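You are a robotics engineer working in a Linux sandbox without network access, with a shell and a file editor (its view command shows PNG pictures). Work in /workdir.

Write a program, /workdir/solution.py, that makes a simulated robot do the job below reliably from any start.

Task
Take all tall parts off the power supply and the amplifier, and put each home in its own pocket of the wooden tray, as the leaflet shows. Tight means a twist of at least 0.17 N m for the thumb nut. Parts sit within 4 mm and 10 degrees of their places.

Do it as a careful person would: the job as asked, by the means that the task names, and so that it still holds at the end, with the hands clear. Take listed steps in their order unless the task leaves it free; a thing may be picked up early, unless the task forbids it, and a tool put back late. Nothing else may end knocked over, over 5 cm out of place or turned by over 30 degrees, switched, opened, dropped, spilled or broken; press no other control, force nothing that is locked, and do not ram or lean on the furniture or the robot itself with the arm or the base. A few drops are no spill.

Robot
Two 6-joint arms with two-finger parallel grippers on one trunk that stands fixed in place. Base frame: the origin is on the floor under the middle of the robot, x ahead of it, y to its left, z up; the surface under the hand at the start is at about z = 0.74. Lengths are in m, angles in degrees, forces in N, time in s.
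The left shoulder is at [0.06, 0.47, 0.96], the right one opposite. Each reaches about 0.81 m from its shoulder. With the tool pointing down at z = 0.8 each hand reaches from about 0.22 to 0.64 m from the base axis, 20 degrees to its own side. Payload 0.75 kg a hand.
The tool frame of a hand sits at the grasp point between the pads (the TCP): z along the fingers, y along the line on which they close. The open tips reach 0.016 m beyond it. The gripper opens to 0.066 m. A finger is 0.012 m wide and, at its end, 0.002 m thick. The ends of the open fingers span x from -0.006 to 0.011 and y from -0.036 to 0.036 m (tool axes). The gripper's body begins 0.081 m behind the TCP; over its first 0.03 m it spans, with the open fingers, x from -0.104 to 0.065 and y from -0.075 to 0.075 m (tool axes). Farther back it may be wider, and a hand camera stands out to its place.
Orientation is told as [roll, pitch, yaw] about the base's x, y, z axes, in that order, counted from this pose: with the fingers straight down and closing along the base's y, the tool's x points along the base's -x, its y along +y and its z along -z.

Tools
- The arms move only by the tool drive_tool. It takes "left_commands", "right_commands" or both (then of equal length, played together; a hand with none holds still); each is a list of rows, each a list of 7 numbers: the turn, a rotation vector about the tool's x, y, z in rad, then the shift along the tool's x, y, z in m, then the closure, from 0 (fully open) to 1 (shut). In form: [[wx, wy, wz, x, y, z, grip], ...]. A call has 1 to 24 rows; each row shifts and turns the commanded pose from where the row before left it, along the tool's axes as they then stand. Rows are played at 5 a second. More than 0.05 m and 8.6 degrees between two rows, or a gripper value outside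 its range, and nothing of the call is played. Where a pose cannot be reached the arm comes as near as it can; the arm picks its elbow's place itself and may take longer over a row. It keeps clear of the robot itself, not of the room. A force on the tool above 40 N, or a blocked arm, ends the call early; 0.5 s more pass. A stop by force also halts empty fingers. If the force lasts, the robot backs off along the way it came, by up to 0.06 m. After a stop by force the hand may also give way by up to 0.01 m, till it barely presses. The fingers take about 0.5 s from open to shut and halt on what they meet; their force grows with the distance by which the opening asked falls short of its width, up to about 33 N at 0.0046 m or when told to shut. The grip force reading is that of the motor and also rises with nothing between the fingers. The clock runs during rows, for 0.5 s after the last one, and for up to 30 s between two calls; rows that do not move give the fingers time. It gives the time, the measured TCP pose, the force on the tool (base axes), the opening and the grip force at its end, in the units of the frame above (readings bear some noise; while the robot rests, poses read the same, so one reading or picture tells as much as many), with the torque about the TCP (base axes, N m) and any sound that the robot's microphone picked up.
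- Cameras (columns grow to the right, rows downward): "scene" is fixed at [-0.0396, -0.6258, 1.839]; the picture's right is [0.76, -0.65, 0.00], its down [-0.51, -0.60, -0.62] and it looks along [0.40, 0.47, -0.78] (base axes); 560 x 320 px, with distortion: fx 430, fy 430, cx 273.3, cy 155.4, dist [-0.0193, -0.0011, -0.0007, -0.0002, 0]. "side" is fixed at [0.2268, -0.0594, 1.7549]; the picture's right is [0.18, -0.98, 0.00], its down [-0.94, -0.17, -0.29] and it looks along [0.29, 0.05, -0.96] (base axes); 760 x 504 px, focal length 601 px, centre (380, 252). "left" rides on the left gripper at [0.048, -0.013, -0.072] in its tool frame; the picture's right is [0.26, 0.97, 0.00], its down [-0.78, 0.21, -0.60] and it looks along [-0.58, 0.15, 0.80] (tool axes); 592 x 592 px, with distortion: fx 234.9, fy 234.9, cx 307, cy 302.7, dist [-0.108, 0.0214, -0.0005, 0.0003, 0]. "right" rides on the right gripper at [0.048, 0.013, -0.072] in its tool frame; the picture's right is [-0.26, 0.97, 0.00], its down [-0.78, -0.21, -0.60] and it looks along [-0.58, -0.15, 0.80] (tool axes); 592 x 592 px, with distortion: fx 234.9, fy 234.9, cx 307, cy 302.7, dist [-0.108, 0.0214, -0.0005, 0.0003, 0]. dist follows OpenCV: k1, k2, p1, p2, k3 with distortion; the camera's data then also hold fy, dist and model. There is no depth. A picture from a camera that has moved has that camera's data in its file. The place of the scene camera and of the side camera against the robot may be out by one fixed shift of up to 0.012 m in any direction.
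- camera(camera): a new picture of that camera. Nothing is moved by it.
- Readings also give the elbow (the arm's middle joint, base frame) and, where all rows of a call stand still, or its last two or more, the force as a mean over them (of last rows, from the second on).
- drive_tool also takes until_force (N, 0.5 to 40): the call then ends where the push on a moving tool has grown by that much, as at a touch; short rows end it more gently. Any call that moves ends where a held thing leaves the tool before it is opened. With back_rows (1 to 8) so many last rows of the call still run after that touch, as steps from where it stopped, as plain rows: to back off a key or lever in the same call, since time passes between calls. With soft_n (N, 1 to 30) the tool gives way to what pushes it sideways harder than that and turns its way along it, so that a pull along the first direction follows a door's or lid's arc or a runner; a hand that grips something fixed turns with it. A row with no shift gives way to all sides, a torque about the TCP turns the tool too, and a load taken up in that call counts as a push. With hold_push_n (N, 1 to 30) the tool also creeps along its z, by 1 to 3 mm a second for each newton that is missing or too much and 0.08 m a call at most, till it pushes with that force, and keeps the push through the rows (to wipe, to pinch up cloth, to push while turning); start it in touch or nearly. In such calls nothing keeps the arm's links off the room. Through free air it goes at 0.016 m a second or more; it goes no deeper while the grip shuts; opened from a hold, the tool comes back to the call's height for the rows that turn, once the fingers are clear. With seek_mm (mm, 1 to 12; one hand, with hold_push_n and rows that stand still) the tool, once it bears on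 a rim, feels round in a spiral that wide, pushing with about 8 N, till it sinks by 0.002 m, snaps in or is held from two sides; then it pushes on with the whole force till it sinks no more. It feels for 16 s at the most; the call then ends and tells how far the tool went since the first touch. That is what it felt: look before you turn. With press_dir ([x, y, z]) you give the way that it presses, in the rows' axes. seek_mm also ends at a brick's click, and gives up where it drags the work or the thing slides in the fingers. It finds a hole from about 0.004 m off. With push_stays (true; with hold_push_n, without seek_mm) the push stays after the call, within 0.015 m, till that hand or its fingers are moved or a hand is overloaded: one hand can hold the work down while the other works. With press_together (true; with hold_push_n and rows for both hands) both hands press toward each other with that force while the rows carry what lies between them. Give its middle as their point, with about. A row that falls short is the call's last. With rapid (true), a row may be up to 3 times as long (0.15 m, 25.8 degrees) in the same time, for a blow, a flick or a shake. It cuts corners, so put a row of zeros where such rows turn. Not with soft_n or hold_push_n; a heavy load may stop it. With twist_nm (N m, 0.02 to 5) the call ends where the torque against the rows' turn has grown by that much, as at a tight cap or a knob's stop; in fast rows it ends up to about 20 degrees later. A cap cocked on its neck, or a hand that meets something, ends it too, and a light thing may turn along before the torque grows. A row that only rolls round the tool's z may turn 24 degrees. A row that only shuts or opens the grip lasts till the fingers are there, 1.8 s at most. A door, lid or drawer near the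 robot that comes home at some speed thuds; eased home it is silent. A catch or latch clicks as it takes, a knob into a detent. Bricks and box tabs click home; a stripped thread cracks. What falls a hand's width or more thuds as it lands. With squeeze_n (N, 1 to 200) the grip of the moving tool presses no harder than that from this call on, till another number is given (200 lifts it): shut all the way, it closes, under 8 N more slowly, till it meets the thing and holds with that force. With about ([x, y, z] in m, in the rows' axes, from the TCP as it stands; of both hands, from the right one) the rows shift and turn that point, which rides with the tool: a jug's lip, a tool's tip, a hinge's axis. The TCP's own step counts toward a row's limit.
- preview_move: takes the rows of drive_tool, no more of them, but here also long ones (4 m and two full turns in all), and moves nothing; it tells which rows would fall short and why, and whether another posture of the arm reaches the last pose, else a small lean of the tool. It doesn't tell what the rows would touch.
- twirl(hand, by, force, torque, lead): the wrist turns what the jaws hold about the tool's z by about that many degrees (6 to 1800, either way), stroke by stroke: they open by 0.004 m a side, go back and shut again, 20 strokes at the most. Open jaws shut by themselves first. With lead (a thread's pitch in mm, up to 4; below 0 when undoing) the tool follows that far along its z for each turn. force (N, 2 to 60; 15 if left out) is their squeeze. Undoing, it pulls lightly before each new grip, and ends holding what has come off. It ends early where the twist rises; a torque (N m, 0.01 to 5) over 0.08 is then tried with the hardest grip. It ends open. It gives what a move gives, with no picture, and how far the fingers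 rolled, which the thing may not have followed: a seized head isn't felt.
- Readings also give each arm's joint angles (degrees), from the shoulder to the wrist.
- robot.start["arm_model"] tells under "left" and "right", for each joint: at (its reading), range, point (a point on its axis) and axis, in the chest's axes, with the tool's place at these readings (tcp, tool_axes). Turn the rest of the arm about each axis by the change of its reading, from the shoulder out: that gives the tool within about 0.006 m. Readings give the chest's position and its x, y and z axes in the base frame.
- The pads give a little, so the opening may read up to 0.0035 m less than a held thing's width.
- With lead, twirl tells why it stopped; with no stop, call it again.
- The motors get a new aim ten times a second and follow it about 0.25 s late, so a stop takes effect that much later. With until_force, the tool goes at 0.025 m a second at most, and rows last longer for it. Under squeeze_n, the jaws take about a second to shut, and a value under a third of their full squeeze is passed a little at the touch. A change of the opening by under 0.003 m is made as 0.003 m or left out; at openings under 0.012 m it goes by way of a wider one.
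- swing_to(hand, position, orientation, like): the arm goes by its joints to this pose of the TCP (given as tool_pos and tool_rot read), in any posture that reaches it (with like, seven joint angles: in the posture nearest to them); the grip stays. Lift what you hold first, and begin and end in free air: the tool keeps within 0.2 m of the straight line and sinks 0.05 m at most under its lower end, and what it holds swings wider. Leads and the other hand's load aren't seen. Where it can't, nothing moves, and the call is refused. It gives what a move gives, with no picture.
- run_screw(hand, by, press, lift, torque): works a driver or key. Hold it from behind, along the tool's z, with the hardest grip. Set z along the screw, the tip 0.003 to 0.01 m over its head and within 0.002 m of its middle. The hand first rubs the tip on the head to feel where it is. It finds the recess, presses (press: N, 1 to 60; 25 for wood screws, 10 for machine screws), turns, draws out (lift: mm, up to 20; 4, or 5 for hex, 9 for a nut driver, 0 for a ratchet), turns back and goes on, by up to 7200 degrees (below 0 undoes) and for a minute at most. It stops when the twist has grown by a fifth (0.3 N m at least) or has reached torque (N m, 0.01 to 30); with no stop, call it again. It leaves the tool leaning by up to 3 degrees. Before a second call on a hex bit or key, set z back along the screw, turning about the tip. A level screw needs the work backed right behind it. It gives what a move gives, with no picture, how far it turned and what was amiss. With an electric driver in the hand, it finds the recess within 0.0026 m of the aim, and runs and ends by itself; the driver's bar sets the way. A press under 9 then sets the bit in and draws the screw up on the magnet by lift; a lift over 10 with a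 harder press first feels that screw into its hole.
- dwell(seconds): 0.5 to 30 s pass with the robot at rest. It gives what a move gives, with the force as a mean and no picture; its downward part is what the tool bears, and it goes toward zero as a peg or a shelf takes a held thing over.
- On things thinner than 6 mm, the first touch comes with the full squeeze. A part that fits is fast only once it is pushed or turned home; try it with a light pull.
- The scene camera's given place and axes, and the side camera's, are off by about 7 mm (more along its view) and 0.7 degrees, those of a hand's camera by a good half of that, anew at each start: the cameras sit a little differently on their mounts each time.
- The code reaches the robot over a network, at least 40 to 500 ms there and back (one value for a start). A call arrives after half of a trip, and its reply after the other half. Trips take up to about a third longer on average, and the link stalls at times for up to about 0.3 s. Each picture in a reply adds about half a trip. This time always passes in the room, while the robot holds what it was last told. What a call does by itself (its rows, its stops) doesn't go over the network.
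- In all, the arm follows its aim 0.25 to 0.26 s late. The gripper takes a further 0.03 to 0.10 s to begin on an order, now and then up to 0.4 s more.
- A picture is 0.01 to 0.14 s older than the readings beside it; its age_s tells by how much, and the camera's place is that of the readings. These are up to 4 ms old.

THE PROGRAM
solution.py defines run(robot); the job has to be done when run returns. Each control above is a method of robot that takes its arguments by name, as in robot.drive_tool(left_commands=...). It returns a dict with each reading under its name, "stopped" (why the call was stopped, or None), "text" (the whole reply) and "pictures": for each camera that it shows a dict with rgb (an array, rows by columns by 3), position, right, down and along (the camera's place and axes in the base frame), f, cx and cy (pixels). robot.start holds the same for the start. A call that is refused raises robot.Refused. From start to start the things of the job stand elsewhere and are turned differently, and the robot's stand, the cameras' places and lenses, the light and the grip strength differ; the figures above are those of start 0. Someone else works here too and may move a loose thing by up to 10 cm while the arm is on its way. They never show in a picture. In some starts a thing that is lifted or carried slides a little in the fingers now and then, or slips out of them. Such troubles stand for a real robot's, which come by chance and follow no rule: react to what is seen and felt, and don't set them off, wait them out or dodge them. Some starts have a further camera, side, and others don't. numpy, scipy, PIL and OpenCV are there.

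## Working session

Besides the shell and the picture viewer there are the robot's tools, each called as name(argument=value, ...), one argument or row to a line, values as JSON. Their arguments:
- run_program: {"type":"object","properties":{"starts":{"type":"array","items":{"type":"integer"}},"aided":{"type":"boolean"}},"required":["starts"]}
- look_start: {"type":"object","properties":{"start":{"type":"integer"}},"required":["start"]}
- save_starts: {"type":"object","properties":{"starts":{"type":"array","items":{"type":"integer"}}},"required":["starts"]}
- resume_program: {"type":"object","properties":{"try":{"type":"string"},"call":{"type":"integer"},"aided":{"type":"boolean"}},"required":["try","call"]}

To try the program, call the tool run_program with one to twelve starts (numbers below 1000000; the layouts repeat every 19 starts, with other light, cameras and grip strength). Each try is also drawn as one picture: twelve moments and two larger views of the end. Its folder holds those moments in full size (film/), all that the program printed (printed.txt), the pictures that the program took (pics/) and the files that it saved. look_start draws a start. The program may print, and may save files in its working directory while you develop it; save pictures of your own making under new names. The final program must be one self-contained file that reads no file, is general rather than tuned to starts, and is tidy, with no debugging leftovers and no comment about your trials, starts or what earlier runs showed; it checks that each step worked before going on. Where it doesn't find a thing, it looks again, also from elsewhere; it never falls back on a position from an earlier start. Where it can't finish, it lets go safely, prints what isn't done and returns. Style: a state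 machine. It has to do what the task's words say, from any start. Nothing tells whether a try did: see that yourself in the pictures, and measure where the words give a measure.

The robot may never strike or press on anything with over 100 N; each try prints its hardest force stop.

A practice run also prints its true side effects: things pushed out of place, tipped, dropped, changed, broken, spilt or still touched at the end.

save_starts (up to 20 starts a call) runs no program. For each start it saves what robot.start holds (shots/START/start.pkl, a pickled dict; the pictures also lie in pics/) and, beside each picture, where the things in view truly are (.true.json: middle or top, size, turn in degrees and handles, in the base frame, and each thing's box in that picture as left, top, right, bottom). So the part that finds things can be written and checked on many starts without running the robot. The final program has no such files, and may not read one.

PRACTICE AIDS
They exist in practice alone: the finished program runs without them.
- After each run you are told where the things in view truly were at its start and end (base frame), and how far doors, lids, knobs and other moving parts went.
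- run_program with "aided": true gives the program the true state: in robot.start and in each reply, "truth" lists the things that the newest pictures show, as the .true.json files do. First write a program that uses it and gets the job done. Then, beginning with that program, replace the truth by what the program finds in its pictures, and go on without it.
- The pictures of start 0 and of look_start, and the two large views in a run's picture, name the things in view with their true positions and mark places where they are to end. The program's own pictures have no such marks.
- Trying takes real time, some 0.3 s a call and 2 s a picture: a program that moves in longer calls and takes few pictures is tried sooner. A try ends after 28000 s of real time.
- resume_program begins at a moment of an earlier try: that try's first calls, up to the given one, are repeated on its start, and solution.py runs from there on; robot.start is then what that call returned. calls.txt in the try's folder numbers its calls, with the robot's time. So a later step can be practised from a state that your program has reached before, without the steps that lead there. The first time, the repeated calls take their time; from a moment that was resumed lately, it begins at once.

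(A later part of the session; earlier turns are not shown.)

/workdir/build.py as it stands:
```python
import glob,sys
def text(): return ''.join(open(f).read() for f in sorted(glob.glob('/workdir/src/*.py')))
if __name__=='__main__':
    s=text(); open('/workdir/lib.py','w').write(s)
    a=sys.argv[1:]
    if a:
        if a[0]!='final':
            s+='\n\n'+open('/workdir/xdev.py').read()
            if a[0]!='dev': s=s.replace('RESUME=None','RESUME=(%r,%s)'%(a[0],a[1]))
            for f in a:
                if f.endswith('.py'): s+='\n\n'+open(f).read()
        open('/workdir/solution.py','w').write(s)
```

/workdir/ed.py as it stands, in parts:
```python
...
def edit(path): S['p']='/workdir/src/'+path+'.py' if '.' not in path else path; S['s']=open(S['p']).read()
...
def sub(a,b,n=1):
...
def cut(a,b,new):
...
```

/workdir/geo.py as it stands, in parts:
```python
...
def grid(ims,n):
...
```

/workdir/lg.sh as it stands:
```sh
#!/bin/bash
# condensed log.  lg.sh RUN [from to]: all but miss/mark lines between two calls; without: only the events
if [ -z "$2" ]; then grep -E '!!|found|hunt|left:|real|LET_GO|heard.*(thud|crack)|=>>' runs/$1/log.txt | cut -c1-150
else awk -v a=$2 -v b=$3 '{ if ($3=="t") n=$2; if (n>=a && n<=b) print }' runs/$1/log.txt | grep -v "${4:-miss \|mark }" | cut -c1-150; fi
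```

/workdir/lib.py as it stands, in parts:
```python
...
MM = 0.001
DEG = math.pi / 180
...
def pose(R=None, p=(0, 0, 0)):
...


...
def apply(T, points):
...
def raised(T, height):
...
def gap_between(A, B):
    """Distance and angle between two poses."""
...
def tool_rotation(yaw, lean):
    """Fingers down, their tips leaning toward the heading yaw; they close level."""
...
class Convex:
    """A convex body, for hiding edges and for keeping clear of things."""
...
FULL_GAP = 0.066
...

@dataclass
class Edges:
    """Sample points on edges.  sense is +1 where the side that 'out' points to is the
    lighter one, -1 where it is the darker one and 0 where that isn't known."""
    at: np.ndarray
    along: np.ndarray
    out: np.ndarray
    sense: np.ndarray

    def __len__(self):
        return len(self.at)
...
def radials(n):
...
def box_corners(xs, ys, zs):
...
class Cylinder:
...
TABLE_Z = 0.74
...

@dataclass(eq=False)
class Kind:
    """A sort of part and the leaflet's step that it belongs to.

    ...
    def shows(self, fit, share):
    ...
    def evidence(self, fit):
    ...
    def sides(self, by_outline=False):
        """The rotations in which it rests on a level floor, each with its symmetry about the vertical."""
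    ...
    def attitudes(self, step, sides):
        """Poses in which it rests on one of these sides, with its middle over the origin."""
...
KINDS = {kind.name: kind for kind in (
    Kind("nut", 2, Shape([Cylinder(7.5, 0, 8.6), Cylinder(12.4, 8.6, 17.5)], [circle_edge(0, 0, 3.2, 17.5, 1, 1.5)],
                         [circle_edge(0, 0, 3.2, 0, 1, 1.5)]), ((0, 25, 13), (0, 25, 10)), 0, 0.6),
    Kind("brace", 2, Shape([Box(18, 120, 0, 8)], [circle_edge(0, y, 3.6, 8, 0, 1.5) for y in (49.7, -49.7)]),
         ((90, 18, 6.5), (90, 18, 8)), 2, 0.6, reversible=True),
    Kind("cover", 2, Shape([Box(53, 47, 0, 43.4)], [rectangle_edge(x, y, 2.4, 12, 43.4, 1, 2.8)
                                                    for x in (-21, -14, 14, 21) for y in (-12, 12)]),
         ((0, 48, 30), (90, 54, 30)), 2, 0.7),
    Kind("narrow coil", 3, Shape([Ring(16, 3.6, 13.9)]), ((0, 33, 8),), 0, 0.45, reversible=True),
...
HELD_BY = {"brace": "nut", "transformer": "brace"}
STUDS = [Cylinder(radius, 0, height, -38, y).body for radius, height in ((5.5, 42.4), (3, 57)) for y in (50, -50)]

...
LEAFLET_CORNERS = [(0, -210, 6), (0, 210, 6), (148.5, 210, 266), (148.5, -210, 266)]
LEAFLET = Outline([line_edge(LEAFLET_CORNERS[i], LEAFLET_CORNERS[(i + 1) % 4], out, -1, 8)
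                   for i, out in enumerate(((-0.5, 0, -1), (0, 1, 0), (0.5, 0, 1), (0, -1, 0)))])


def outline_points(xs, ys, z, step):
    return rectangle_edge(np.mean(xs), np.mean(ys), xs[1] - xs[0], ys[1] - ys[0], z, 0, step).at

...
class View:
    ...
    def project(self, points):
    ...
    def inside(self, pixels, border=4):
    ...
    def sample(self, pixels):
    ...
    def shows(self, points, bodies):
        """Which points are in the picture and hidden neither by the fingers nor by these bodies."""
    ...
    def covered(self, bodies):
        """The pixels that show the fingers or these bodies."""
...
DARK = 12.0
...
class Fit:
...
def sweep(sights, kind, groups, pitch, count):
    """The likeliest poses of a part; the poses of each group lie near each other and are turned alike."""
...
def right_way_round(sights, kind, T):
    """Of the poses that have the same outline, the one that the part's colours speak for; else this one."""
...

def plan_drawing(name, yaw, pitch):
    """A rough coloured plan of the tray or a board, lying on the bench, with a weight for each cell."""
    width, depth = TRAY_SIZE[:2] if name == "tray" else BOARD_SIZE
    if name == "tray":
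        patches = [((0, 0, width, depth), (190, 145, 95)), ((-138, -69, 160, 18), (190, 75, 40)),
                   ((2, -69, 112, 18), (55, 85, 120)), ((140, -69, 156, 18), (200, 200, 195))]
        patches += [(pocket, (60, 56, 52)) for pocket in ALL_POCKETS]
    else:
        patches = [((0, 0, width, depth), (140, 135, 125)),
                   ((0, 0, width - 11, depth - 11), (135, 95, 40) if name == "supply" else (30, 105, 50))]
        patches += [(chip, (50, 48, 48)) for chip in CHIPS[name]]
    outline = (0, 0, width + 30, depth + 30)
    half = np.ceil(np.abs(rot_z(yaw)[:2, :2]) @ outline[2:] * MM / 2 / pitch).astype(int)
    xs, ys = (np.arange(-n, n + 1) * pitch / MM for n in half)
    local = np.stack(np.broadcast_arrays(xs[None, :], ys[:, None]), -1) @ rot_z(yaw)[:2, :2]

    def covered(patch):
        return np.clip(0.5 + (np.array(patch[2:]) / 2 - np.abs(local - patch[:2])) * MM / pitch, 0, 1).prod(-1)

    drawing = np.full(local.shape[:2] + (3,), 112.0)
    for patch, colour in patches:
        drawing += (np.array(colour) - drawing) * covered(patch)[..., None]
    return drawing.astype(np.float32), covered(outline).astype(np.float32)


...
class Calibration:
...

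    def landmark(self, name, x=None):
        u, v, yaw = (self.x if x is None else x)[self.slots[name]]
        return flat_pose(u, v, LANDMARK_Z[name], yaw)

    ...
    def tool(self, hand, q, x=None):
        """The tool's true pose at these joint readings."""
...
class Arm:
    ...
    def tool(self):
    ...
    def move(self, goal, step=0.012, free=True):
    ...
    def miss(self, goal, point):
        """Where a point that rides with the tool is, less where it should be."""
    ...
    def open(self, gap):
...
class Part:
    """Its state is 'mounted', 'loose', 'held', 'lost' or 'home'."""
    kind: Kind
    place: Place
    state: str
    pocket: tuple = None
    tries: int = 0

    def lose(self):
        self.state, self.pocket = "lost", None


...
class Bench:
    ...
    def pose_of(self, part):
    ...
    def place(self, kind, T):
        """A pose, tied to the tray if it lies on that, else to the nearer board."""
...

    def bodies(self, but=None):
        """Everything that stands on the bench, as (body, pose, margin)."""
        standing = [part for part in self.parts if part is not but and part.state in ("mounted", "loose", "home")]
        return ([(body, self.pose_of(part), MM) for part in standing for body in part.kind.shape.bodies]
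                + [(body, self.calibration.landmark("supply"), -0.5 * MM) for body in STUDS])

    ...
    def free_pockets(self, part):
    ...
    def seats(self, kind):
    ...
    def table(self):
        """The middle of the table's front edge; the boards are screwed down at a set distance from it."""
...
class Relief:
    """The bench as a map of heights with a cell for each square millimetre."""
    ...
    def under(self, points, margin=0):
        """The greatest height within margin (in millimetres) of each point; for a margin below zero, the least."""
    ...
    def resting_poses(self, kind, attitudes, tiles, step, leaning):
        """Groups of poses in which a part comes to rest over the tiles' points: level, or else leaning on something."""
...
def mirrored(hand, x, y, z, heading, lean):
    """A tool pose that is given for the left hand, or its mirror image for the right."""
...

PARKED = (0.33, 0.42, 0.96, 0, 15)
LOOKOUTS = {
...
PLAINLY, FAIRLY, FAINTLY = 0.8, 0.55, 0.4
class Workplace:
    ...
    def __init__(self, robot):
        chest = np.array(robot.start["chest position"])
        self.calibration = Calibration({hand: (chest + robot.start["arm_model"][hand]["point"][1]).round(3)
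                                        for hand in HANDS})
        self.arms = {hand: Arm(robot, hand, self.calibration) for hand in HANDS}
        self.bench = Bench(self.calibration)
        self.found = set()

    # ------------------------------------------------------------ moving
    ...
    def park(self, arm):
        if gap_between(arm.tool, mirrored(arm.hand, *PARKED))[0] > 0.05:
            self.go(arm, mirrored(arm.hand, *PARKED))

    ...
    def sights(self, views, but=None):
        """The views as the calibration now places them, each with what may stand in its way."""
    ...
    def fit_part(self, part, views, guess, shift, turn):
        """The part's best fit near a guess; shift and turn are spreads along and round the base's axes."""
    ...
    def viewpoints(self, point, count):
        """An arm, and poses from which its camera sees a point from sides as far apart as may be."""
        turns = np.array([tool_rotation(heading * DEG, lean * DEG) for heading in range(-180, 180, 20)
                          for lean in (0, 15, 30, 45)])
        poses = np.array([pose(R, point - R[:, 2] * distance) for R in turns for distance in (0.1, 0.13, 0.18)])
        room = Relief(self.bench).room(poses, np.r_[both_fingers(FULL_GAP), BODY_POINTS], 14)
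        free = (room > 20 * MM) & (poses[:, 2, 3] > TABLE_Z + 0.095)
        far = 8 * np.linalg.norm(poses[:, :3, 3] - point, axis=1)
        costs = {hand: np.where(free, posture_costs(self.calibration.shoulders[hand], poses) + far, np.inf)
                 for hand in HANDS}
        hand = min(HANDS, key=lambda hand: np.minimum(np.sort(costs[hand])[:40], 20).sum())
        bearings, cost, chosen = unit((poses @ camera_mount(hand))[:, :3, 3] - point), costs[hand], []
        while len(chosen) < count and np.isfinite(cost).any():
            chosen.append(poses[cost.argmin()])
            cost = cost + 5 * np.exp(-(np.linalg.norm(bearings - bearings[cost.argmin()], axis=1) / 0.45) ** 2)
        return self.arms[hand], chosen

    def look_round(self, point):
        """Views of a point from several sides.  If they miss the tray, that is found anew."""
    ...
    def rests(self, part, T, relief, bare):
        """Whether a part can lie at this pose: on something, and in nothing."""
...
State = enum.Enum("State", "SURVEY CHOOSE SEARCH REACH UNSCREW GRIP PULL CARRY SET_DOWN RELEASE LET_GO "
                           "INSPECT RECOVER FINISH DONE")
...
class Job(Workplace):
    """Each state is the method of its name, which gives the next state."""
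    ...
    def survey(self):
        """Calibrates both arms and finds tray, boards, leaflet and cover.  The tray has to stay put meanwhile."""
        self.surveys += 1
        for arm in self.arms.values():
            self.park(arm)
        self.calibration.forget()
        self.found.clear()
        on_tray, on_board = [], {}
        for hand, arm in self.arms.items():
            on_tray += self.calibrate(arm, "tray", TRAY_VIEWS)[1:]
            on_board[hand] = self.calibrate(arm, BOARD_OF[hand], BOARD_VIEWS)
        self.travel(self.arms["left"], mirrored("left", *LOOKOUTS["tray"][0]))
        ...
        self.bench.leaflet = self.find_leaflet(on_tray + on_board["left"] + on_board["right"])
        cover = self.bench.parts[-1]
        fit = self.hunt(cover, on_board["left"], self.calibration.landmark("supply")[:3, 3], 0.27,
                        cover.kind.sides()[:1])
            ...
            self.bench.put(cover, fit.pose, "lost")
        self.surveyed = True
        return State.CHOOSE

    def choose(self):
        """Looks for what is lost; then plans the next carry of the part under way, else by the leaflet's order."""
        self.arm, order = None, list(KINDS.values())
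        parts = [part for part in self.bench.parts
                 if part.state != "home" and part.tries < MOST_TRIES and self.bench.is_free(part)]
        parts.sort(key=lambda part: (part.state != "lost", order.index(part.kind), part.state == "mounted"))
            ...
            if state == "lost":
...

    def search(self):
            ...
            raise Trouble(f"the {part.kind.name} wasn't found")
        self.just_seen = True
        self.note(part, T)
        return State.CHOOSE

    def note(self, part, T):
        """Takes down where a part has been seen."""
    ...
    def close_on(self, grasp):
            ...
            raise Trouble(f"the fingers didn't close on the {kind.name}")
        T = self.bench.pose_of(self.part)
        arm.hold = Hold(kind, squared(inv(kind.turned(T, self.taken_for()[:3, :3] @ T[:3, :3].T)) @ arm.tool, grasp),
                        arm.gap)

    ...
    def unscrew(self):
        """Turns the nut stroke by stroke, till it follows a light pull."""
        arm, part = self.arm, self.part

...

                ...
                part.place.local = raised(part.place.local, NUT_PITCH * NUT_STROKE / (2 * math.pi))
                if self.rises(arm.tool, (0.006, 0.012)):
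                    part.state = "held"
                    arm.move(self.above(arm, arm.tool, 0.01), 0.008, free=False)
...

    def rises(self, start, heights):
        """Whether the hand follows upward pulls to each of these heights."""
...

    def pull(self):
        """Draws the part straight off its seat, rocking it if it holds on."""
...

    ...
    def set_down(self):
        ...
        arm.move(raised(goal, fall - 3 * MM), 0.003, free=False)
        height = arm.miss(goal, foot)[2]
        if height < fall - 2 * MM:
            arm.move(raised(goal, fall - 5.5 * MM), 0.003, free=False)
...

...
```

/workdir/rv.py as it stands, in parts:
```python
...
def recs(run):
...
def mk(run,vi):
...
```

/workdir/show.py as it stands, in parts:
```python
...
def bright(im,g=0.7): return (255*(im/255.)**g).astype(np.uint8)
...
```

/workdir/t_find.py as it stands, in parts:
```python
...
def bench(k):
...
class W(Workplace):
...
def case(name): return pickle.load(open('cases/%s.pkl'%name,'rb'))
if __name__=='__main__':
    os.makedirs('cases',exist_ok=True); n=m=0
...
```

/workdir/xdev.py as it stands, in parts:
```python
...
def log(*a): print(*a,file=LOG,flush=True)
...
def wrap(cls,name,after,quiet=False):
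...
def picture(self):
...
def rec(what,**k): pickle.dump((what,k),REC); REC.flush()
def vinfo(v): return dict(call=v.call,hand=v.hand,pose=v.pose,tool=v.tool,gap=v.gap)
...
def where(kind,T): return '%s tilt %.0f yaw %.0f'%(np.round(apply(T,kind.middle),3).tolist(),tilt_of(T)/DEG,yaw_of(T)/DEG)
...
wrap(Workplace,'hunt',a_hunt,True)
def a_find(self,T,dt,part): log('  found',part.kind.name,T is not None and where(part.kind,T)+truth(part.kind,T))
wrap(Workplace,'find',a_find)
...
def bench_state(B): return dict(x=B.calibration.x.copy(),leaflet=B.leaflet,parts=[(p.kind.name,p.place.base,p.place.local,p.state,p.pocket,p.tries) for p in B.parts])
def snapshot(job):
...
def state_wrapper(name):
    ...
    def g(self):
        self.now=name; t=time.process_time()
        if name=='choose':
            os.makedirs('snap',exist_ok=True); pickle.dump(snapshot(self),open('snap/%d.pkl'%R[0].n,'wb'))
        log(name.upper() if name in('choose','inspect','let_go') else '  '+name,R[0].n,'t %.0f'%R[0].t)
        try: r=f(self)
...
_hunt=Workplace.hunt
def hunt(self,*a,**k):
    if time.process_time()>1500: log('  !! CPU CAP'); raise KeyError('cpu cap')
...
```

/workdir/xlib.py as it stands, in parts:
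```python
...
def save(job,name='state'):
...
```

View /workdir/v/rv.png

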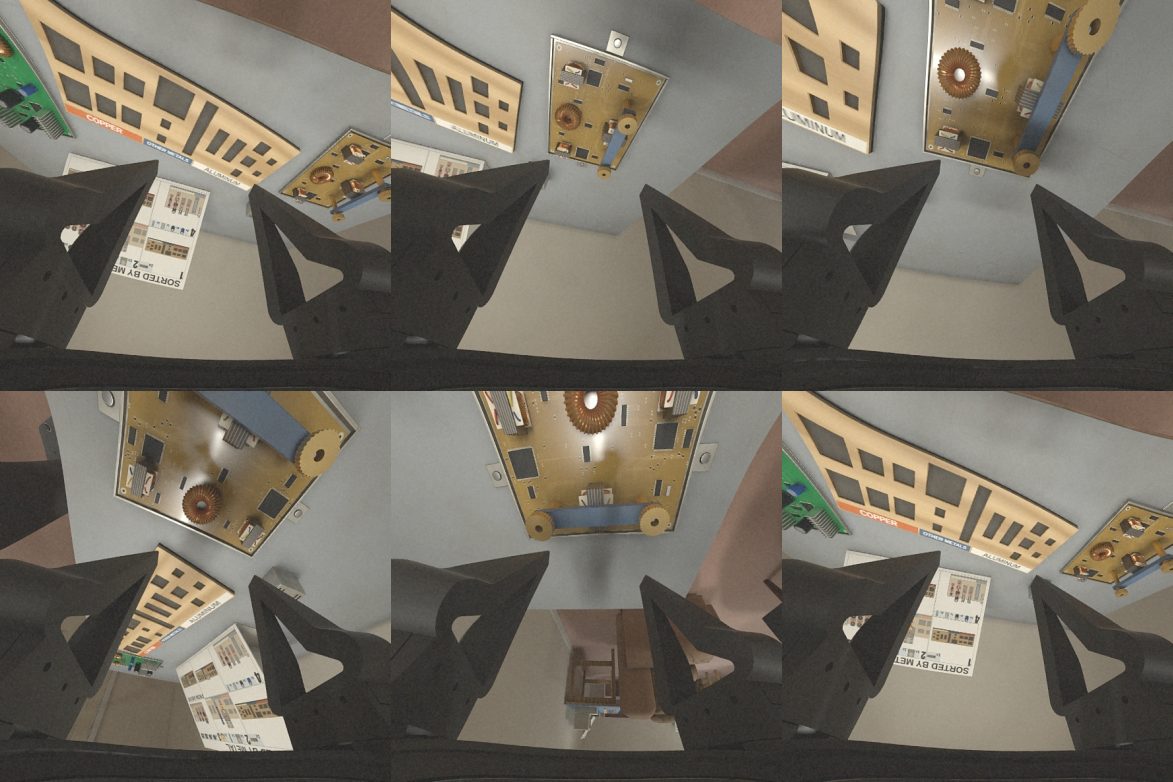

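```bash
cd /workdir && cp -r src src_016 && cat > e.py <<'EOF'
from ed import *
edit('b_models')
sub("((0, 48, 30), (90, 54, 30)), 2, 0.7)","((0, 48, 30), (90, 54, 30)), 2, 0.55)")
sub("STUDS = [Cylinder(radius, 0, height, -38, y).body for radius, height in ((5.5, 42.4), (3, 57)) for y in (50, -50)]",
"STUD_TOP = 57\nSTUDS = [Cylinder(radius, 0, top, -38, y).body for radius, top in ((5.5, 42.4), (3, STUD_TOP)) for y in (50, -50)]")
sub("""(0, -1, 0)))])


def outline_points""","""(0, -1, 0)))])
LEAFLET_BODY = Convex(np.r_[np.array(LEAFLET_CORNERS) * MM, box_corners((0, 170), (-210, 210), [0])])


def outline_points""")
edit('c_vision')
sub('''def plan_drawing(''','''def ground_colours(view, bodies, points):
    """The smoothed log colours at a grid of points, and which of the points aren't hidden."""
    pixels = view.project(points)
    cell = np.clip(pixels, 0, view.size - 1).astype(np.int32)
    shown = view.inside(pixels) & ~view.covered(bodies)[cell[..., 1], cell[..., 0]]
    return cv2.GaussianBlur(np.log(view.sample(pixels) + DARK), (0, 0), 0.9), shown


def differences(a, b, shown):
    """From 0 to 1, how far two grids of log colours differ by more than a slight shift or another exposure."""
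    b, near = b - np.median((b - a)[shown], 0).astype(np.float32), np.ones((3, 3))
    outside = np.max([np.maximum(x - cv2.dilate(y, near), cv2.erode(y, near) - x) for x, y in ((a, b), (b, a))], (0, 3))
    return np.clip(outside / 0.12 - 0.25, 0, 1) * shown


def plan_drawing(''')
sub('''    def landmark(self, name, x=None):''','''    def loosen(self, name, shift, turn):
        """Allows for a landmark having been nudged."""
        slot = self.slots[name]
        self.P[slot, slot] += shift ** 2, shift ** 2, turn ** 2

    def landmark(self, name, x=None):''')
edit('e_bench')
sub('''@dataclass(eq=False)
class Part:
    """Its state is 'mounted', 'loose', 'held', 'lost' or 'home'."""''','''@dataclass
class Overview:
    """The bench as both parked hands saw it, and the poses of the parts that stood on it then."""
    views: list
    poses: dict


@dataclass(eq=False)
class Part:
    """Its state is 'mounted', 'loose', 'held', 'lost' or 'home'.  before is an overview from before it last moved."""''')
sub('''    tries: int = 0
''','''    tries: int = 0
    before: Overview = None
''')
sub('''    def bodies(self, but=None):
        """Everything that stands on the bench, as (body, pose, margin)."""
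        standing = [part for part in self.parts if part is not but and part.state in ("mounted", "loose", "home")]
        return ([(body, self.pose_of(part), MM) for part in standing for body in part.kind.shape.bodies]
''','''    def poses(self):
        return {part: self.pose_of(part) for part in self.parts if part.state in ("mounted", "loose", "home")}

    def bodies(self, but=None):
        """Everything that stands on the bench, as (body, pose, margin)."""
        return ([(body, T, MM) for part, T in self.poses().items() if part is not but for body in part.kind.shape.bodies]
''')
edit('g_work')
sub("PARKED = (0.33, 0.42, 0.96, 0, 15)","PARKED = (0.36, 0.38, 1.07, -75, 5)")
sub("        self.found = set()\n","        self.found, self.overview = set(), None\n")
sub("        if gap_between(arm.tool, mirrored(arm.hand, *PARKED))[0] > 0.05:","        if np.greater(gap_between(arm.tool, mirrored(arm.hand, *PARKED)), (0.02, 4 * DEG)).any():")
sub('''        turns = np.array([tool_rotation(heading * DEG, lean * DEG) for heading in range(-180, 180, 20)
                          for lean in (0, 15, 30, 45)])
        poses = np.array([pose(R, point - R[:, 2] * distance) for R in turns for distance in (0.1, 0.13, 0.18)])
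''','''        turns = [tool_rotation(heading * DEG, lean * DEG) for heading in range(-180, 180, 20) for lean in (0, 12, 24, 40)]
        poses = np.array([pose(R, point - R @ (0.01, 0, distance)) for R in turns for distance in (0.1, 0.13, 0.18)])
''')
cut('''    def hunt(self''',None,'''    def hunt(self, part, views, middle, reach):
        """The best fit of a part that lies within reach of the middle in whatever way, or None."""
        kind, relief, bare = part.kind, Relief(self.bench, but=part), Relief(self.bench, bare=True)
        pitch = np.clip(np.ptp(kind.corners, axis=0).min() / 8, 2 * MM, 4 * MM)
        step = np.clip(2 * pitch / kind.radius, 6 * DEG, 20 * DEG)
        marks = np.arange(-reach, reach + pitch / 2, pitch)
        strips = np.array_split(marks, math.ceil(len(marks) * pitch / 0.05))
        tiles = [middle + np.array(list(itertools.product(xs, ys, [0]))) for xs in strips for ys in strips]
        guesses = [self.bench.pose_of(part), *self.bench.seats(kind), *map(self.bench.home, self.bench.free_pockets(part))]
        guesses = [T for T in guesses if np.linalg.norm((apply(T, kind.middle) - middle)[:2]) < 1.5 * reach]
        for side, leaning in itertools.product(kind.sides(by_outline=True), (False, True)):
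            groups = relief.resting_poses(kind, kind.attitudes(step, [side]), tiles, step, leaning)
            guesses += sweep(self.sights(views, part), kind, groups, pitch, 3)
        fits = [self.fit_part(part, views, T, 2.5, 5) for T in guesses]
        return max((fit for fit in fits if self.rests(part, fit.pose, relief, bare)), key=kind.evidence, default=None)

    def overlook(self):
        """Parks both hands and takes their pictures of the bench."""
        for arm in self.arms.values():
            self.park(arm)
            if arm.closure > 0:
                arm.open(FULL_GAP)
        self.overview = Overview([arm.picture() for arm in self.arms.values()], self.bench.poses())

    def changes(self, part, points):
        """At a grid of points, what has changed since before the part last moved, other parts aside.
        If the part has never been seen: what stands out on the bare table."""
        relief, now, before = Relief(self.bench, bare=True), self.overview, part.before or self.overview
        bodies = [(body, T, 5 * MM) for one, other in ((now, before), (before, now)) for thing, T in one.poses.items()
                  if thing is not part and not (part.before and thing in other.poses
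                                                and gap_between(T, other.poses[thing])[0] < 4 * MM)
                  for body in thing.kind.shape.bodies]
        bodies += [] if self.bench.leaflet is None else [(LEAFLET_BODY, self.bench.leaflet, 0.015)]
        open_ground = relief.under(points, 10) > TABLE_Z - MM
        if not part.before:
            open_ground = (relief.under(points, 14) < TABLE_Z + MM) & (relief.under(points, -18) > TABLE_Z - MM)
        total = np.zeros(open_ground.shape)
        for earlier, view in zip(before.views, now.views):
            (a, shown_then), (b, shown) = (ground_colours(v, bodies, points) for v, _ in self.sights([earlier, view]))
            a = a if part.before else cv2.GaussianBlur(b, (0, 0), 4)
            total += differences(a, b, shown & shown_then & open_ground)
        return total

    def clues(self, part):
        """Points where the part may have got to, the likeliest first; its former place counts for less."""
        pitch, kind = 1.5 * MM, part.kind
        xs, ys = np.arange(0, 0.56, pitch) - 0.02, np.arange(-0.62, 0.62, pitch)
        points = apply(self.bench.table(), np.stack(np.meshgrid(xs, ys, [0.016]), -1)[:, :, 0])
        strength = cv2.GaussianBlur(self.changes(part, points), (0, 0), min(0.5 * kind.radius, 0.014) / pitch)
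        if part.before and part in part.before.poses:
            away = np.linalg.norm((points - apply(part.before.poses[part], kind.middle))[..., :2], axis=-1)
            strength *= np.clip(away / (kind.radius + 0.015) - 0.5, 0.2, 1)
        found = []
        while len(found) < 4 and strength.max() > 0.02:
            found.append(points[np.unravel_index(strength.argmax(), strength.shape)])
            strength[np.linalg.norm(points - found[-1], axis=-1) < 0.02 + kind.radius] = 0
        return found

    def find(self, part):
        """Looks for a part wherever the bench has changed, then ever farther round its last place;
        gives its pose, or None."""
        kind, last = part.kind, apply(self.bench.pose_of(part), part.kind.middle)
        near = [(middle, 0.015 + 0.5 * kind.radius) for middle in self.clues(part) + [last]]
        found, relief = [], Relief(self.bench)
        for k, (middle, reach) in enumerate(near + [(last + way * 0.075, 0.05) for way in radials(6)]):
            if k == len(near) and found:
                break
            views = self.look_round(middle) if relief.under(middle, 30) > TABLE_Z - MM else []
            fit = self.hunt(part, views, middle, reach) if views else None
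            if fit and kind.shows(fit, FAIRLY):
                found.append((kind.evidence(fit), right_way_round(self.sights(views, part), kind, fit.pose)))
            if fit and kind.shows(fit, PLAINLY):
                break
        return max(found, key=lambda entry: entry[0])[1] if found else None
''')
edit('h_states')
cut('''        cover = self.bench.parts[-1]
''','''        self.surveyed = True''','''        self.overlook()
        for part in self.overview.poses:
            part.before = self.overview
''')
sub('''        self.arm, order = None, list(KINDS.values())
''','''        self.arm, order = None, list(KINDS.values())
        self.overlook()
''')
sub('''        self.just_seen = True
        self.note(part, T)
''','''        self.just_seen = True
        self.note(part, T)
        if not part.before:
            part.before = Overview(self.overview.views, self.bench.poses())
''')
sub('''        T = self.bench.pose_of(self.part)
        arm.hold =''','''        T, self.part.before = self.bench.pose_of(self.part), self.overview
        arm.hold =''')
sub('''                if self.rises(arm.tool, (0.006, 0.012)):
''','''                if part.place.local[2, 3] > (STUD_TOP - 2) * MM and self.rises(arm.tool):
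''')
cut('''    def rises(''','''    def pull(''','''    def rises(self, start):
        """Whether the hand follows a light pull upward.  The arm gives a little even where the thing holds."""
        for height in (0.012, 0.018):
            self.arm.move(raised(start, height), 0.004, free=False)
            if self.arm.tool[2, 3] - start[2, 3] < height * 0.4:
                return False
        return self.arm.tool[2, 3] - start[2, 3] > 0.011

''')
sub('''"""Turns the nut stroke by stroke, till it follows a light pull."""''','''"""Turns the nut stroke by stroke; near the stud's end it is tried with a light pull."""''')
sub('''        height = arm.miss(goal, foot)[2]
''','''        self.calibration.loosen("tray", 0.6 * MM, 0.2 * DEG)
        height = arm.miss(goal, foot)[2]
''')
edit('xdev.py')
sub("def a_find(","""def a_clues(self,r,dt,part):
    log('    clues',part.kind.name,'%.0fs'%dt,[np.round(p[:2],3).tolist() for p in r])
    ov=lambda o: o and dict(views=[vinfo(v) for v in o.views],poses={self.bench.parts.index(p):T for p,T in o.poses.items()})
    rec('clues',kind=part.kind.name,index=self.bench.parts.index(part),now=ov(self.overview),before=ov(part.before),found=r,bench=bench_state(self.bench),truth=R[0].truth,views=[],fit=None)
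wrap(Workplace,'clues',a_clues)
def a_find(""")
sub("""        if name=='choose':
            os.makedirs('snap',exist_ok=True); pickle.dump(snapshot(self),open('snap/%d.pkl'%R[0].n,'wb'))
""","")
EOF
python3 e.py && cat > xcover.py <<'EOF'
# dev only: stop once the cover has been looked for
def _stop(self): return State.DONE
Job.reach=_stop
EOF
python3 build.py dev xcover.py && python3 -c "import lib"
```

```text
(no output)
```

run_program(
  starts=[60,67,71,61,68,72],
  aided=true,
)

```text
start 60: the program ran to its end; ended at 130 s after 58 calls; force stops 0; side effects: none; picture: runs/017_start60/film.png
truly, at the start (base frame, m): pocket tray middle [0.479, -0.017, 0.746], turned -84.0 degrees; main transformer middle [0.51, 0.383, 0.764], turned -90.0 degrees; little choke middle [0.578, 0.3, 0.76], turned -90.0 degrees; little choke middle [0.442, 0.3, 0.76], turned -90.0 degrees; wide ring coil middle [0.51, 0.3, 0.755], turned -90.0 degrees; narrow ring coil middle [0.442, -0.291, 0.753], turned -90.0 degrees; narrow ring coil middle [0.442, -0.399, 0.753], turned -90.0 degrees; long cooling block middle [0.566, -0.291, 0.764], turned -90.0 degrees; long cooling block middle [0.566, -0.399, 0.764], turned -90.0 degrees; short cooling block middle [0.465, -0.345, 0.759], turned -90.0 degrees; fat capacitor middle [0.58, -0.345, 0.765], turned -90.0 degrees; fat capacitor middle [0.526, -0.345, 0.765], turned -90.0 degrees; slim capacitor middle [0.499, -0.291, 0.759], turned -90.0 degrees; slim capacitor middle [0.499, -0.399, 0.759], turned -90.0 degrees; shield cover middle [0.733, 0.351, 0.761], turned -71.0 degrees; steel brace middle [0.51, 0.383, 0.793], turned -90.0 degrees
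truly, at the end (base frame, m): pocket tray middle [0.479, -0.017, 0.746], turned -84.0 degrees; main transformer middle [0.51, 0.383, 0.764], turned -90.0 degrees; little choke middle [0.578, 0.3, 0.76], turned -90.0 degrees; little choke middle [0.442, 0.3, 0.76], turned -90.0 degrees; wide ring coil middle [0.51, 0.3, 0.755], turned -90.0 degrees; narrow ring coil middle [0.442, -0.291, 0.753], turned -90.0 degrees; narrow ring coil middle [0.442, -0.399, 0.753], turned -90.0 degrees; long cooling block middle [0.566, -0.291, 0.764], turned -90.0 degrees; long cooling block middle [0.566, -0.399, 0.764], turned -90.0 degrees; short cooling block middle [0.465, -0.345, 0.759], turned -90.0 degrees; fat capacitor middle [0.58, -0.345, 0.765], turned -90.0 degrees; fat capacitor middle [0.526, -0.345, 0.765], turned -90.0 degrees; slim capacitor middle [0.499, -0.291, 0.759], turned -90.0 degrees; slim capacitor middle [0.499, -0.399, 0.759], turned -90.0 degrees; shield cover middle [0.733, 0.351, 0.761], turned -71.0 degrees; steel brace middle [0.51, 0.383, 0.793], turned -90.0 degrees
Not in the tray: nut, nut, brace, wide coil, choke, choke, transformer, narrow coil, narrow coil, slim capacitor, slim capacitor, fat capacitor, fat capacitor, short block, long block, long block, cover

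start 67: the program ran to its end; ended at 323 s after 89 calls; force stops 0; side effects: none; picture: runs/017_start67/film.png
truly, at the start (base frame, m): pocket tray middle [0.504, -0.01, 0.746], turned 77.0 degrees; main transformer middle [0.51, 0.383, 0.764], turned -90.0 degrees; little choke middle [0.578, 0.3, 0.76], turned -90.0 degrees; little choke middle [0.442, 0.3, 0.76], turned -90.0 degrees; wide ring coil middle [0.51, 0.3, 0.755], turned -90.0 degrees; narrow ring coil middle [0.442, -0.291, 0.753], turned -90.0 degrees; narrow ring coil middle [0.442, -0.399, 0.753], turned -90.0 degrees; long cooling block middle [0.566, -0.291, 0.764], turned -90.0 degrees; long cooling block middle [0.566, -0.399, 0.764], turned -90.0 degrees; short cooling block middle [0.465, -0.345, 0.759], turned -90.0 degrees; fat capacitor middle [0.58, -0.345, 0.765], turned -90.0 degrees; fat capacitor middle [0.526, -0.345, 0.765], turned -90.0 degrees; slim capacitor middle [0.499, -0.291, 0.759], turned -90.0 degrees; slim capacitor middle [0.499, -0.399, 0.759], turned -90.0 degrees; shield cover middle [0.682, 0.242, 0.761], turned 3.0 degrees; steel brace middle [0.51, 0.383, 0.793], turned -90.0 degrees
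truly, at the end (base frame, m): pocket tray middle [0.504, -0.01, 0.746], turned 77.0 degrees; main transformer middle [0.51, 0.383, 0.764], turned -90.0 degrees; little choke middle [0.578, 0.3, 0.76], turned -90.0 degrees; little choke middle [0.442, 0.3, 0.76], turned -90.0 degrees; wide ring coil middle [0.51, 0.3, 0.755], turned -90.0 degrees; narrow ring coil middle [0.442, -0.291, 0.753], turned -90.0 degrees; narrow ring coil middle [0.442, -0.399, 0.753], turned -90.0 degrees; long cooling block middle [0.566, -0.291, 0.764], turned -90.0 degrees; long cooling block middle [0.566, -0.399, 0.764], turned -90.0 degrees; short cooling block middle [0.465, -0.345, 0.759], turned -90.0 degrees; fat capacitor middle [0.58, -0.345, 0.765], turned -90.0 degrees; fat capacitor middle [0.526, -0.345, 0.765], turned -90.0 degrees; slim capacitor middle [0.499, -0.291, 0.759], turned -90.0 degrees; slim capacitor middle [0.499, -0.399, 0.759], turned -90.0 degrees; shield cover middle [0.682, 0.242, 0.761], turned 3.0 degrees; steel brace middle [0.51, 0.383, 0.793], turned -90.0 degrees
Not in the tray: nut, nut, brace, wide coil, choke, choke, transformer, narrow coil, narrow coil, slim capacitor, slim capacitor, fat capacitor, fat capacitor, short block, long block, long block, cover

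start 71: the program ran to its end; ended at 218 s after 72 calls; force stops 0; side effects: none; picture: runs/017_start71/film.png
truly, at the start (base frame, m): pocket tray middle [0.479, -0.053, 0.746], turned -96.0 degrees; main transformer middle [0.46, 0.333, 0.764], turned -90.0 degrees; little choke middle [0.528, 0.25, 0.76], turned -90.0 degrees; little choke middle [0.392, 0.25, 0.76], turned -90.0 degrees; wide ring coil middle [0.46, 0.25, 0.755], turned -90.0 degrees; narrow ring coil middle [0.392, -0.341, 0.753], turned -90.0 degrees; narrow ring coil middle [0.392, -0.449, 0.753], turned -90.0 degrees; long cooling block middle [0.516, -0.341, 0.764], turned -90.0 degrees; long cooling block middle [0.516, -0.449, 0.764], turned -90.0 degrees; short cooling block middle [0.415, -0.395, 0.759], turned -90.0 degrees; fat capacitor middle [0.53, -0.395, 0.765], turned -90.0 degrees; fat capacitor middle [0.476, -0.395, 0.765], turned -90.0 degrees; slim capacitor middle [0.449, -0.341, 0.759], turned -90.0 degrees; slim capacitor middle [0.449, -0.449, 0.759], turned -90.0 degrees; shield cover middle [0.668, 0.174, 0.761], turned -89.0 degrees; steel brace middle [0.46, 0.333, 0.793], turned -90.0 degrees
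truly, at the end (base frame, m): pocket tray middle [0.479, -0.053, 0.746], turned -96.0 degrees; main transformer middle [0.46, 0.333, 0.764], turned -90.0 degrees; little choke middle [0.528, 0.25, 0.76], turned -90.0 degrees; little choke middle [0.392, 0.25, 0.76], turned -90.0 degrees; wide ring coil middle [0.46, 0.25, 0.755], turned -90.0 degrees; narrow ring coil middle [0.392, -0.341, 0.753], turned -90.0 degrees; narrow ring coil middle [0.392, -0.449, 0.753], turned -90.0 degrees; long cooling block middle [0.516, -0.341, 0.764], turned -90.0 degrees; long cooling block middle [0.516, -0.449, 0.764], turned -90.0 degrees; short cooling block middle [0.415, -0.395, 0.759], turned -90.0 degrees; fat capacitor middle [0.53, -0.395, 0.765], turned -90.0 degrees; fat capacitor middle [0.476, -0.395, 0.765], turned -90.0 degrees; slim capacitor middle [0.449, -0.341, 0.759], turned -90.0 degrees; slim capacitor middle [0.449, -0.449, 0.759], turned -90.0 degrees; shield cover middle [0.668, 0.174, 0.761], turned -89.0 degrees; steel brace middle [0.46, 0.333, 0.793], turned -90.0 degrees
Not in the tray: nut, nut, brace, wide coil, choke, choke, transformer, narrow coil, narrow coil, slim capacitor, slim capacitor, fat capacitor, fat capacitor, short block, long block, long block, cover

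start 61: the program ran to its end; ended at 165 s after 62 calls; force stops 0; side effects: none; picture: runs/017_start61/film.png
truly, at the start (base frame, m): pocket tray middle [0.528, -0.003, 0.746], turned -87.0 degrees; main transformer middle [0.51, 0.383, 0.764], turned -90.0 degrees; little choke middle [0.578, 0.3, 0.76], turned -90.0 degrees; little choke middle [0.442, 0.3, 0.76], turned -90.0 degrees; wide ring coil middle [0.51, 0.3, 0.755], turned -90.0 degrees; narrow ring coil middle [0.442, -0.291, 0.753], turned -90.0 degrees; narrow ring coil middle [0.442, -0.399, 0.753], turned -90.0 degrees; long cooling block middle [0.566, -0.291, 0.764], turned -90.0 degrees; long cooling block middle [0.566, -0.399, 0.764], turned -90.0 degrees; short cooling block middle [0.465, -0.345, 0.759], turned -90.0 degrees; fat capacitor middle [0.58, -0.345, 0.765], turned -90.0 degrees; fat capacitor middle [0.526, -0.345, 0.765], turned -90.0 degrees; slim capacitor middle [0.499, -0.291, 0.759], turned -90.0 degrees; slim capacitor middle [0.499, -0.399, 0.759], turned -90.0 degrees; shield cover middle [0.387, 0.255, 0.766], turned 86.0 degrees; steel brace middle [0.51, 0.383, 0.793], turned -90.0 degrees
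truly, at the end (base frame, m): pocket tray middle [0.528, -0.003, 0.746], turned -87.0 degrees; main transformer middle [0.51, 0.383, 0.764], turned -90.0 degrees; little choke middle [0.578, 0.3, 0.76], turned -90.0 degrees; little choke middle [0.442, 0.3, 0.76], turned -90.0 degrees; wide ring coil middle [0.51, 0.3, 0.755], turned -90.0 degrees; narrow ring coil middle [0.442, -0.291, 0.753], turned -90.0 degrees; narrow ring coil middle [0.442, -0.399, 0.753], turned -90.0 degrees; long cooling block middle [0.566, -0.291, 0.764], turned -90.0 degrees; long cooling block middle [0.566, -0.399, 0.764], turned -90.0 degrees; short cooling block middle [0.465, -0.345, 0.759], turned -90.0 degrees; fat capacitor middle [0.58, -0.345, 0.765], turned -90.0 degrees; fat capacitor middle [0.526, -0.345, 0.765], turned -90.0 degrees; slim capacitor middle [0.499, -0.291, 0.759], turned -90.0 degrees; slim capacitor middle [0.499, -0.399, 0.759], turned -90.0 degrees; shield cover middle [0.387, 0.255, 0.766], turned 86.0 degrees; steel brace middle [0.51, 0.383, 0.793], turned -90.0 degrees
Not in the tray: nut, nut, brace, wide coil, choke, choke, transformer, narrow coil, narrow coil, slim capacitor, slim capacitor, fat capacitor, fat capacitor, short block, long block, long block, cover

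start 68: the program ran to its end; ended at 161 s after 60 calls; force stops 0; side effects: none; picture: runs/017_start68/film.png
truly, at the start (base frame, m): pocket tray middle [0.474, -0.013, 0.746], turned -90.0 degrees; main transformer middle [0.51, 0.383, 0.764], turned -90.0 degrees; little choke middle [0.578, 0.3, 0.76], turned -90.0 degrees; little choke middle [0.442, 0.3, 0.76], turned -90.0 degrees; wide ring coil middle [0.51, 0.3, 0.755], turned -90.0 degrees; narrow ring coil middle [0.442, -0.291, 0.753], turned -90.0 degrees; narrow ring coil middle [0.442, -0.399, 0.753], turned -90.0 degrees; long cooling block middle [0.566, -0.291, 0.764], turned -90.0 degrees; long cooling block middle [0.566, -0.399, 0.764], turned -90.0 degrees; short cooling block middle [0.465, -0.345, 0.759], turned -90.0 degrees; fat capacitor middle [0.58, -0.345, 0.765], turned -90.0 degrees; fat capacitor middle [0.526, -0.345, 0.765], turned -90.0 degrees; slim capacitor middle [0.499, -0.291, 0.759], turned -90.0 degrees; slim capacitor middle [0.499, -0.399, 0.759], turned -90.0 degrees; shield cover middle [0.391, 0.425, 0.766], turned -95.0 degrees; steel brace middle [0.51, 0.383, 0.793], turned -90.0 degrees
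truly, at the end (base frame, m): pocket tray middle [0.474, -0.013, 0.746], turned -90.0 degrees; main transformer middle [0.51, 0.383, 0.764], turned -90.0 degrees; little choke middle [0.578, 0.3, 0.76], turned -90.0 degrees; little choke middle [0.442, 0.3, 0.76], turned -90.0 degrees; wide ring coil middle [0.51, 0.3, 0.755], turned -90.0 degrees; narrow ring coil middle [0.442, -0.291, 0.753], turned -90.0 degrees; narrow ring coil middle [0.442, -0.399, 0.753], turned -90.0 degrees; long cooling block middle [0.566, -0.291, 0.764], turned -90.0 degrees; long cooling block middle [0.566, -0.399, 0.764], turned -90.0 degrees; short cooling block middle [0.465, -0.345, 0.759], turned -90.0 degrees; fat capacitor middle [0.58, -0.345, 0.765], turned -90.0 degrees; fat capacitor middle [0.526, -0.345, 0.765], turned -90.0 degrees; slim capacitor middle [0.499, -0.291, 0.759], turned -90.0 degrees; slim capacitor middle [0.499, -0.399, 0.759], turned -90.0 degrees; shield cover middle [0.391, 0.425, 0.766], turned -95.0 degrees; steel brace middle [0.51, 0.383, 0.793], turned -90.0 degrees
Not in the tray: nut, nut, brace, wide coil, choke, choke, transformer, narrow coil, narrow coil, slim capacitor, slim capacitor, fat capacitor, fat capacitor, short block, long block, long block, cover

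start 72: the program ran to its end; ended at 159 s after 60 calls; force stops 0; side effects: none; picture: runs/017_start72/film.png
truly, at the start (base frame, m): pocket tray middle [0.476, -0.069, 0.746], turned 94.0 degrees; main transformer middle [0.51, 0.333, 0.764], turned -90.0 degrees; little choke middle [0.578, 0.25, 0.76], turned -90.0 degrees; little choke middle [0.442, 0.25, 0.76], turned -90.0 degrees; wide ring coil middle [0.51, 0.25, 0.755], turned -90.0 degrees; narrow ring coil middle [0.442, -0.341, 0.753], turned -90.0 degrees; narrow ring coil middle [0.442, -0.449, 0.753], turned -90.0 degrees; long cooling block middle [0.566, -0.341, 0.764], turned -90.0 degrees; long cooling block middle [0.566, -0.449, 0.764], turned -90.0 degrees; short cooling block middle [0.465, -0.395, 0.759], turned -90.0 degrees; fat capacitor middle [0.58, -0.395, 0.765], turned -90.0 degrees; fat capacitor middle [0.526, -0.395, 0.765], turned -90.0 degrees; slim capacitor middle [0.499, -0.341, 0.759], turned -90.0 degrees; slim capacitor middle [0.499, -0.449, 0.759], turned -90.0 degrees; shield cover middle [0.401, 0.386, 0.767], turned -16.0 degrees; steel brace middle [0.51, 0.333, 0.793], turned -90.0 degrees
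truly, at the end (base frame, m): pocket tray middle [0.476, -0.069, 0.746], turned 94.0 degrees; main transformer middle [0.51, 0.333, 0.764], turned -90.0 degrees; little choke middle [0.578, 0.25, 0.76], turned -90.0 degrees; little choke middle [0.442, 0.25, 0.76], turned -90.0 degrees; wide ring coil middle [0.51, 0.25, 0.755], turned -90.0 degrees; narrow ring coil middle [0.442, -0.341, 0.753], turned -90.0 degrees; narrow ring coil middle [0.442, -0.449, 0.753], turned -90.0 degrees; long cooling block middle [0.566, -0.341, 0.764], turned -90.0 degrees; long cooling block middle [0.566, -0.449, 0.764], turned -90.0 degrees; short cooling block middle [0.465, -0.395, 0.759], turned -90.0 degrees; fat capacitor middle [0.58, -0.395, 0.765], turned -90.0 degrees; fat capacitor middle [0.526, -0.395, 0.765], turned -90.0 degrees; slim capacitor middle [0.499, -0.341, 0.759], turned -90.0 degrees; slim capacitor middle [0.499, -0.449, 0.759], turned -90.0 degrees; shield cover middle [0.401, 0.386, 0.767], turned -16.0 degrees; steel brace middle [0.51, 0.333, 0.793], turned -90.0 degrees
Not in the tray: nut, nut, brace, wide coil, choke, choke, transformer, narrow coil, narrow coil, slim capacitor, slim capacitor, fat capacitor, fat capacitor, short block, long block, long block, cover
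```

```bash
cd /workdir && sed -i 's/!!|found|hunt|/!!|found|clues|hunt|/' lg.sh && for s in 60 67 71 61 68 72; do echo == $s; ./lg.sh 017_start$s; done; cat > t_clue.py <<'EOF'
from t_find import *
def setup(run,k):
    w=W(k); P=w.bench.parts
    ov=lambda o: o and Overview([mk(run,v) for v in o['views']],{P[i]:T for i,T in o['poses'].items()})
    w.overview=ov(k['now']); part=P[k['index']]; part.before=ov(k['before']); return w,part
def picture(w,part,true=None):
    got={}; ch=w.changes
    def spy(part,points): got['p']=points; got['c']=ch(part,points); return got['c']
    w.changes=spy; cl=w.clues(part); del w.changes; pts=got['p']; ims=[]
    a,b=[(v.sample(v.project(pts)),ground_colours(v,[],pts)[1]) for v in w.overview.views]
    left=(a[1]&((pts[...,1]>0)|~b[1]))[...,None]; im=bright(np.where(left,a[0],b[0]*b[1][...,None]))*.7
    im[...,0]+=got['c']*200; im[...,2]+=got['c']*200; im=np.ascontiguousarray(np.clip(im,0,255).astype(np.uint8).transpose(1,0,2)[::-1,::-1])
    def px(p): i,j=np.unravel_index(np.linalg.norm((pts-p)[...,:2],axis=-1).argmin(),pts.shape[:2]); return int(pts.shape[0]-i),int(pts.shape[1]-j)
    for n,p in enumerate(cl): cv2.circle(im,px(p),16,(0,255,0),1); cv2.putText(im,str(n),(px(p)[0]+16,px(p)[1]),0,.6,(0,255,0),2)
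    cv2.putText(im,part.kind.name,(3,16),0,.6,(255,255,0),1); return cv2.resize(im,None,fx=.8,fy=.8,interpolation=cv2.INTER_AREA)
if __name__=='__main__':
    ims=[]
    for a in sys.argv[1:]:
        run,*which=a.split(':'); ks=[k for w,k in recs(run) if w=='clues']
        for i in (map(int,which[0].split(',')) if which else [0]): ims.append(picture(*setup(run,ks[i])))
    geo.save('rv',geo.grid(ims,2))
EOF
python3 t_clue.py 017_start{60,67,71,61}
```

```text
== 60
    clues cover 1s [[0.751, 0.359], [0.717, 0.308], [0.69, 0.364], [0.793, 0.314]]
    hunt cover [51, 53, 55] 13s 0.58 888 [0.736, 0.348, 0.761] tilt 1 yaw 109 TRUE d [3, -3, 0] tilt 0 yaw -71.0
  found cover [0.736, 0.348, 0.761] tilt 1 yaw 109 TRUE d [3, -3, 0] tilt 0 yaw -71.0
real 110 cpu 23 sim 130
== 67
    clues cover 1s [[0.587, 0.239], [0.439, 0.239], [0.526, 0.237], [0.547, 0.563]]
    hunt cover [51, 53, 56] 24s 0.24 582 [0.553, 0.235, 0.767] tilt 177 yaw -0 TRUE d [-129, -7, 6] tilt 0 yaw 3.0
    hunt cover [59, 61, 64] 20s 0.19 589 [0.45, 0.266, 0.779] tilt 144 yaw 7 TRUE d [-232, 24, 18] tilt 0 yaw 3.0
    hunt cover [66, 68, 71] 23s 0.20 582 [0.525, 0.238, 0.771] tilt 87 yaw -104 TRUE d [-157, -4, 10] tilt 0 yaw 3.0
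    hunt cover [73, 75, 78] 17s 0.09 553 [0.529, 0.576, 0.763] tilt 167 yaw 180 TRUE d [-153, 334, 2] tilt 0 yaw 3.0
    hunt cover [80, 82, 85] 27s 0.38 435 [0.55, 0.337, 0.794] tilt 116 yaw -43 TRUE d [-132, 95, 33] tilt 0 yaw 3.0
  found cover [0.55, 0.337, 0.794] tilt 116 yaw -43 TRUE d [-132, 95, 33] tilt 0 yaw 3.0
real 305 cpu 123 sim 322
== 71
    clues cover 1s [[0.484, 0.195], [0.39, 0.197], [0.672, 0.221], [0.637, 0.17]]
    hunt cover [51, 53, 56] 24s 0.15 806 [0.481, 0.154, 0.774] tilt 6 yaw 170 TRUE d [-187, -20, 13] tilt 0 yaw -89.0
    hunt cover [58, 60, 63] 21s 0.31 514 [0.423, 0.239, 0.78] tilt 117 yaw 4 TRUE d [-245, 65, 19] tilt 0 yaw -89.0
    hunt cover [65, 67, 69] 13s 0.52 778 [0.667, 0.178, 0.762] tilt 0 yaw 91 TRUE d [-1, 4, 1] tilt 0 yaw -89.0
  found cover [0.667, 0.178, 0.762] tilt 0 yaw 91 TRUE d [-1, 4, 1] tilt 0 yaw -89.0
real 209 cpu 71 sim 217
== 61
    clues cover 1s [[0.37, 0.271], [0.401, 0.217], [0.429, -0.237], [0.49, -0.239]]
    hunt cover [53, 55, 58] 20s 0.57 724 [0.382, 0.259, 0.766] tilt 13 yaw 87 TRUE d [-5, 4, 0] tilt 13 yaw 86.0
  found cover [0.382, 0.259, 0.766] tilt 13 yaw 87 TRUE d [-5, 4, 0] tilt 13 yaw 86.0
real 145 cpu 31 sim 164
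== 68
    clues cover 1s [[0.38, 0.453], [0.366, 0.393], [0.419, 0.244], [0.548, 0.577]]
    hunt cover [51, 53, 56] 19s 0.56 772 [0.385, 0.427, 0.766] tilt 13 yaw 86 TRUE d [-6, 2, 0] tilt 13 yaw -95.0
  found cover [0.385, 0.427, 0.766] tilt 13 yaw 86 TRUE d [-6, 2, 0] tilt 13 yaw -95.0
real 146 cpu 27 sim 160
== 72
    clues cover 1s [[0.375, 0.405], [0.436, 0.402], [0.419, 0.192], [0.53, 0.194]]
    hunt cover [51, 53, 56] 19s 0.49 840 [0.394, 0.386, 0.767] tilt 10 yaw 164 TRUE d [-7, 0, 0] tilt 9 yaw -16.0
  found cover [0.394, 0.386, 0.767] tilt 10 yaw 164 TRUE d [-7, 0, 0] tilt 9 yaw -16.0
real 146 cpu 29 sim 158
```

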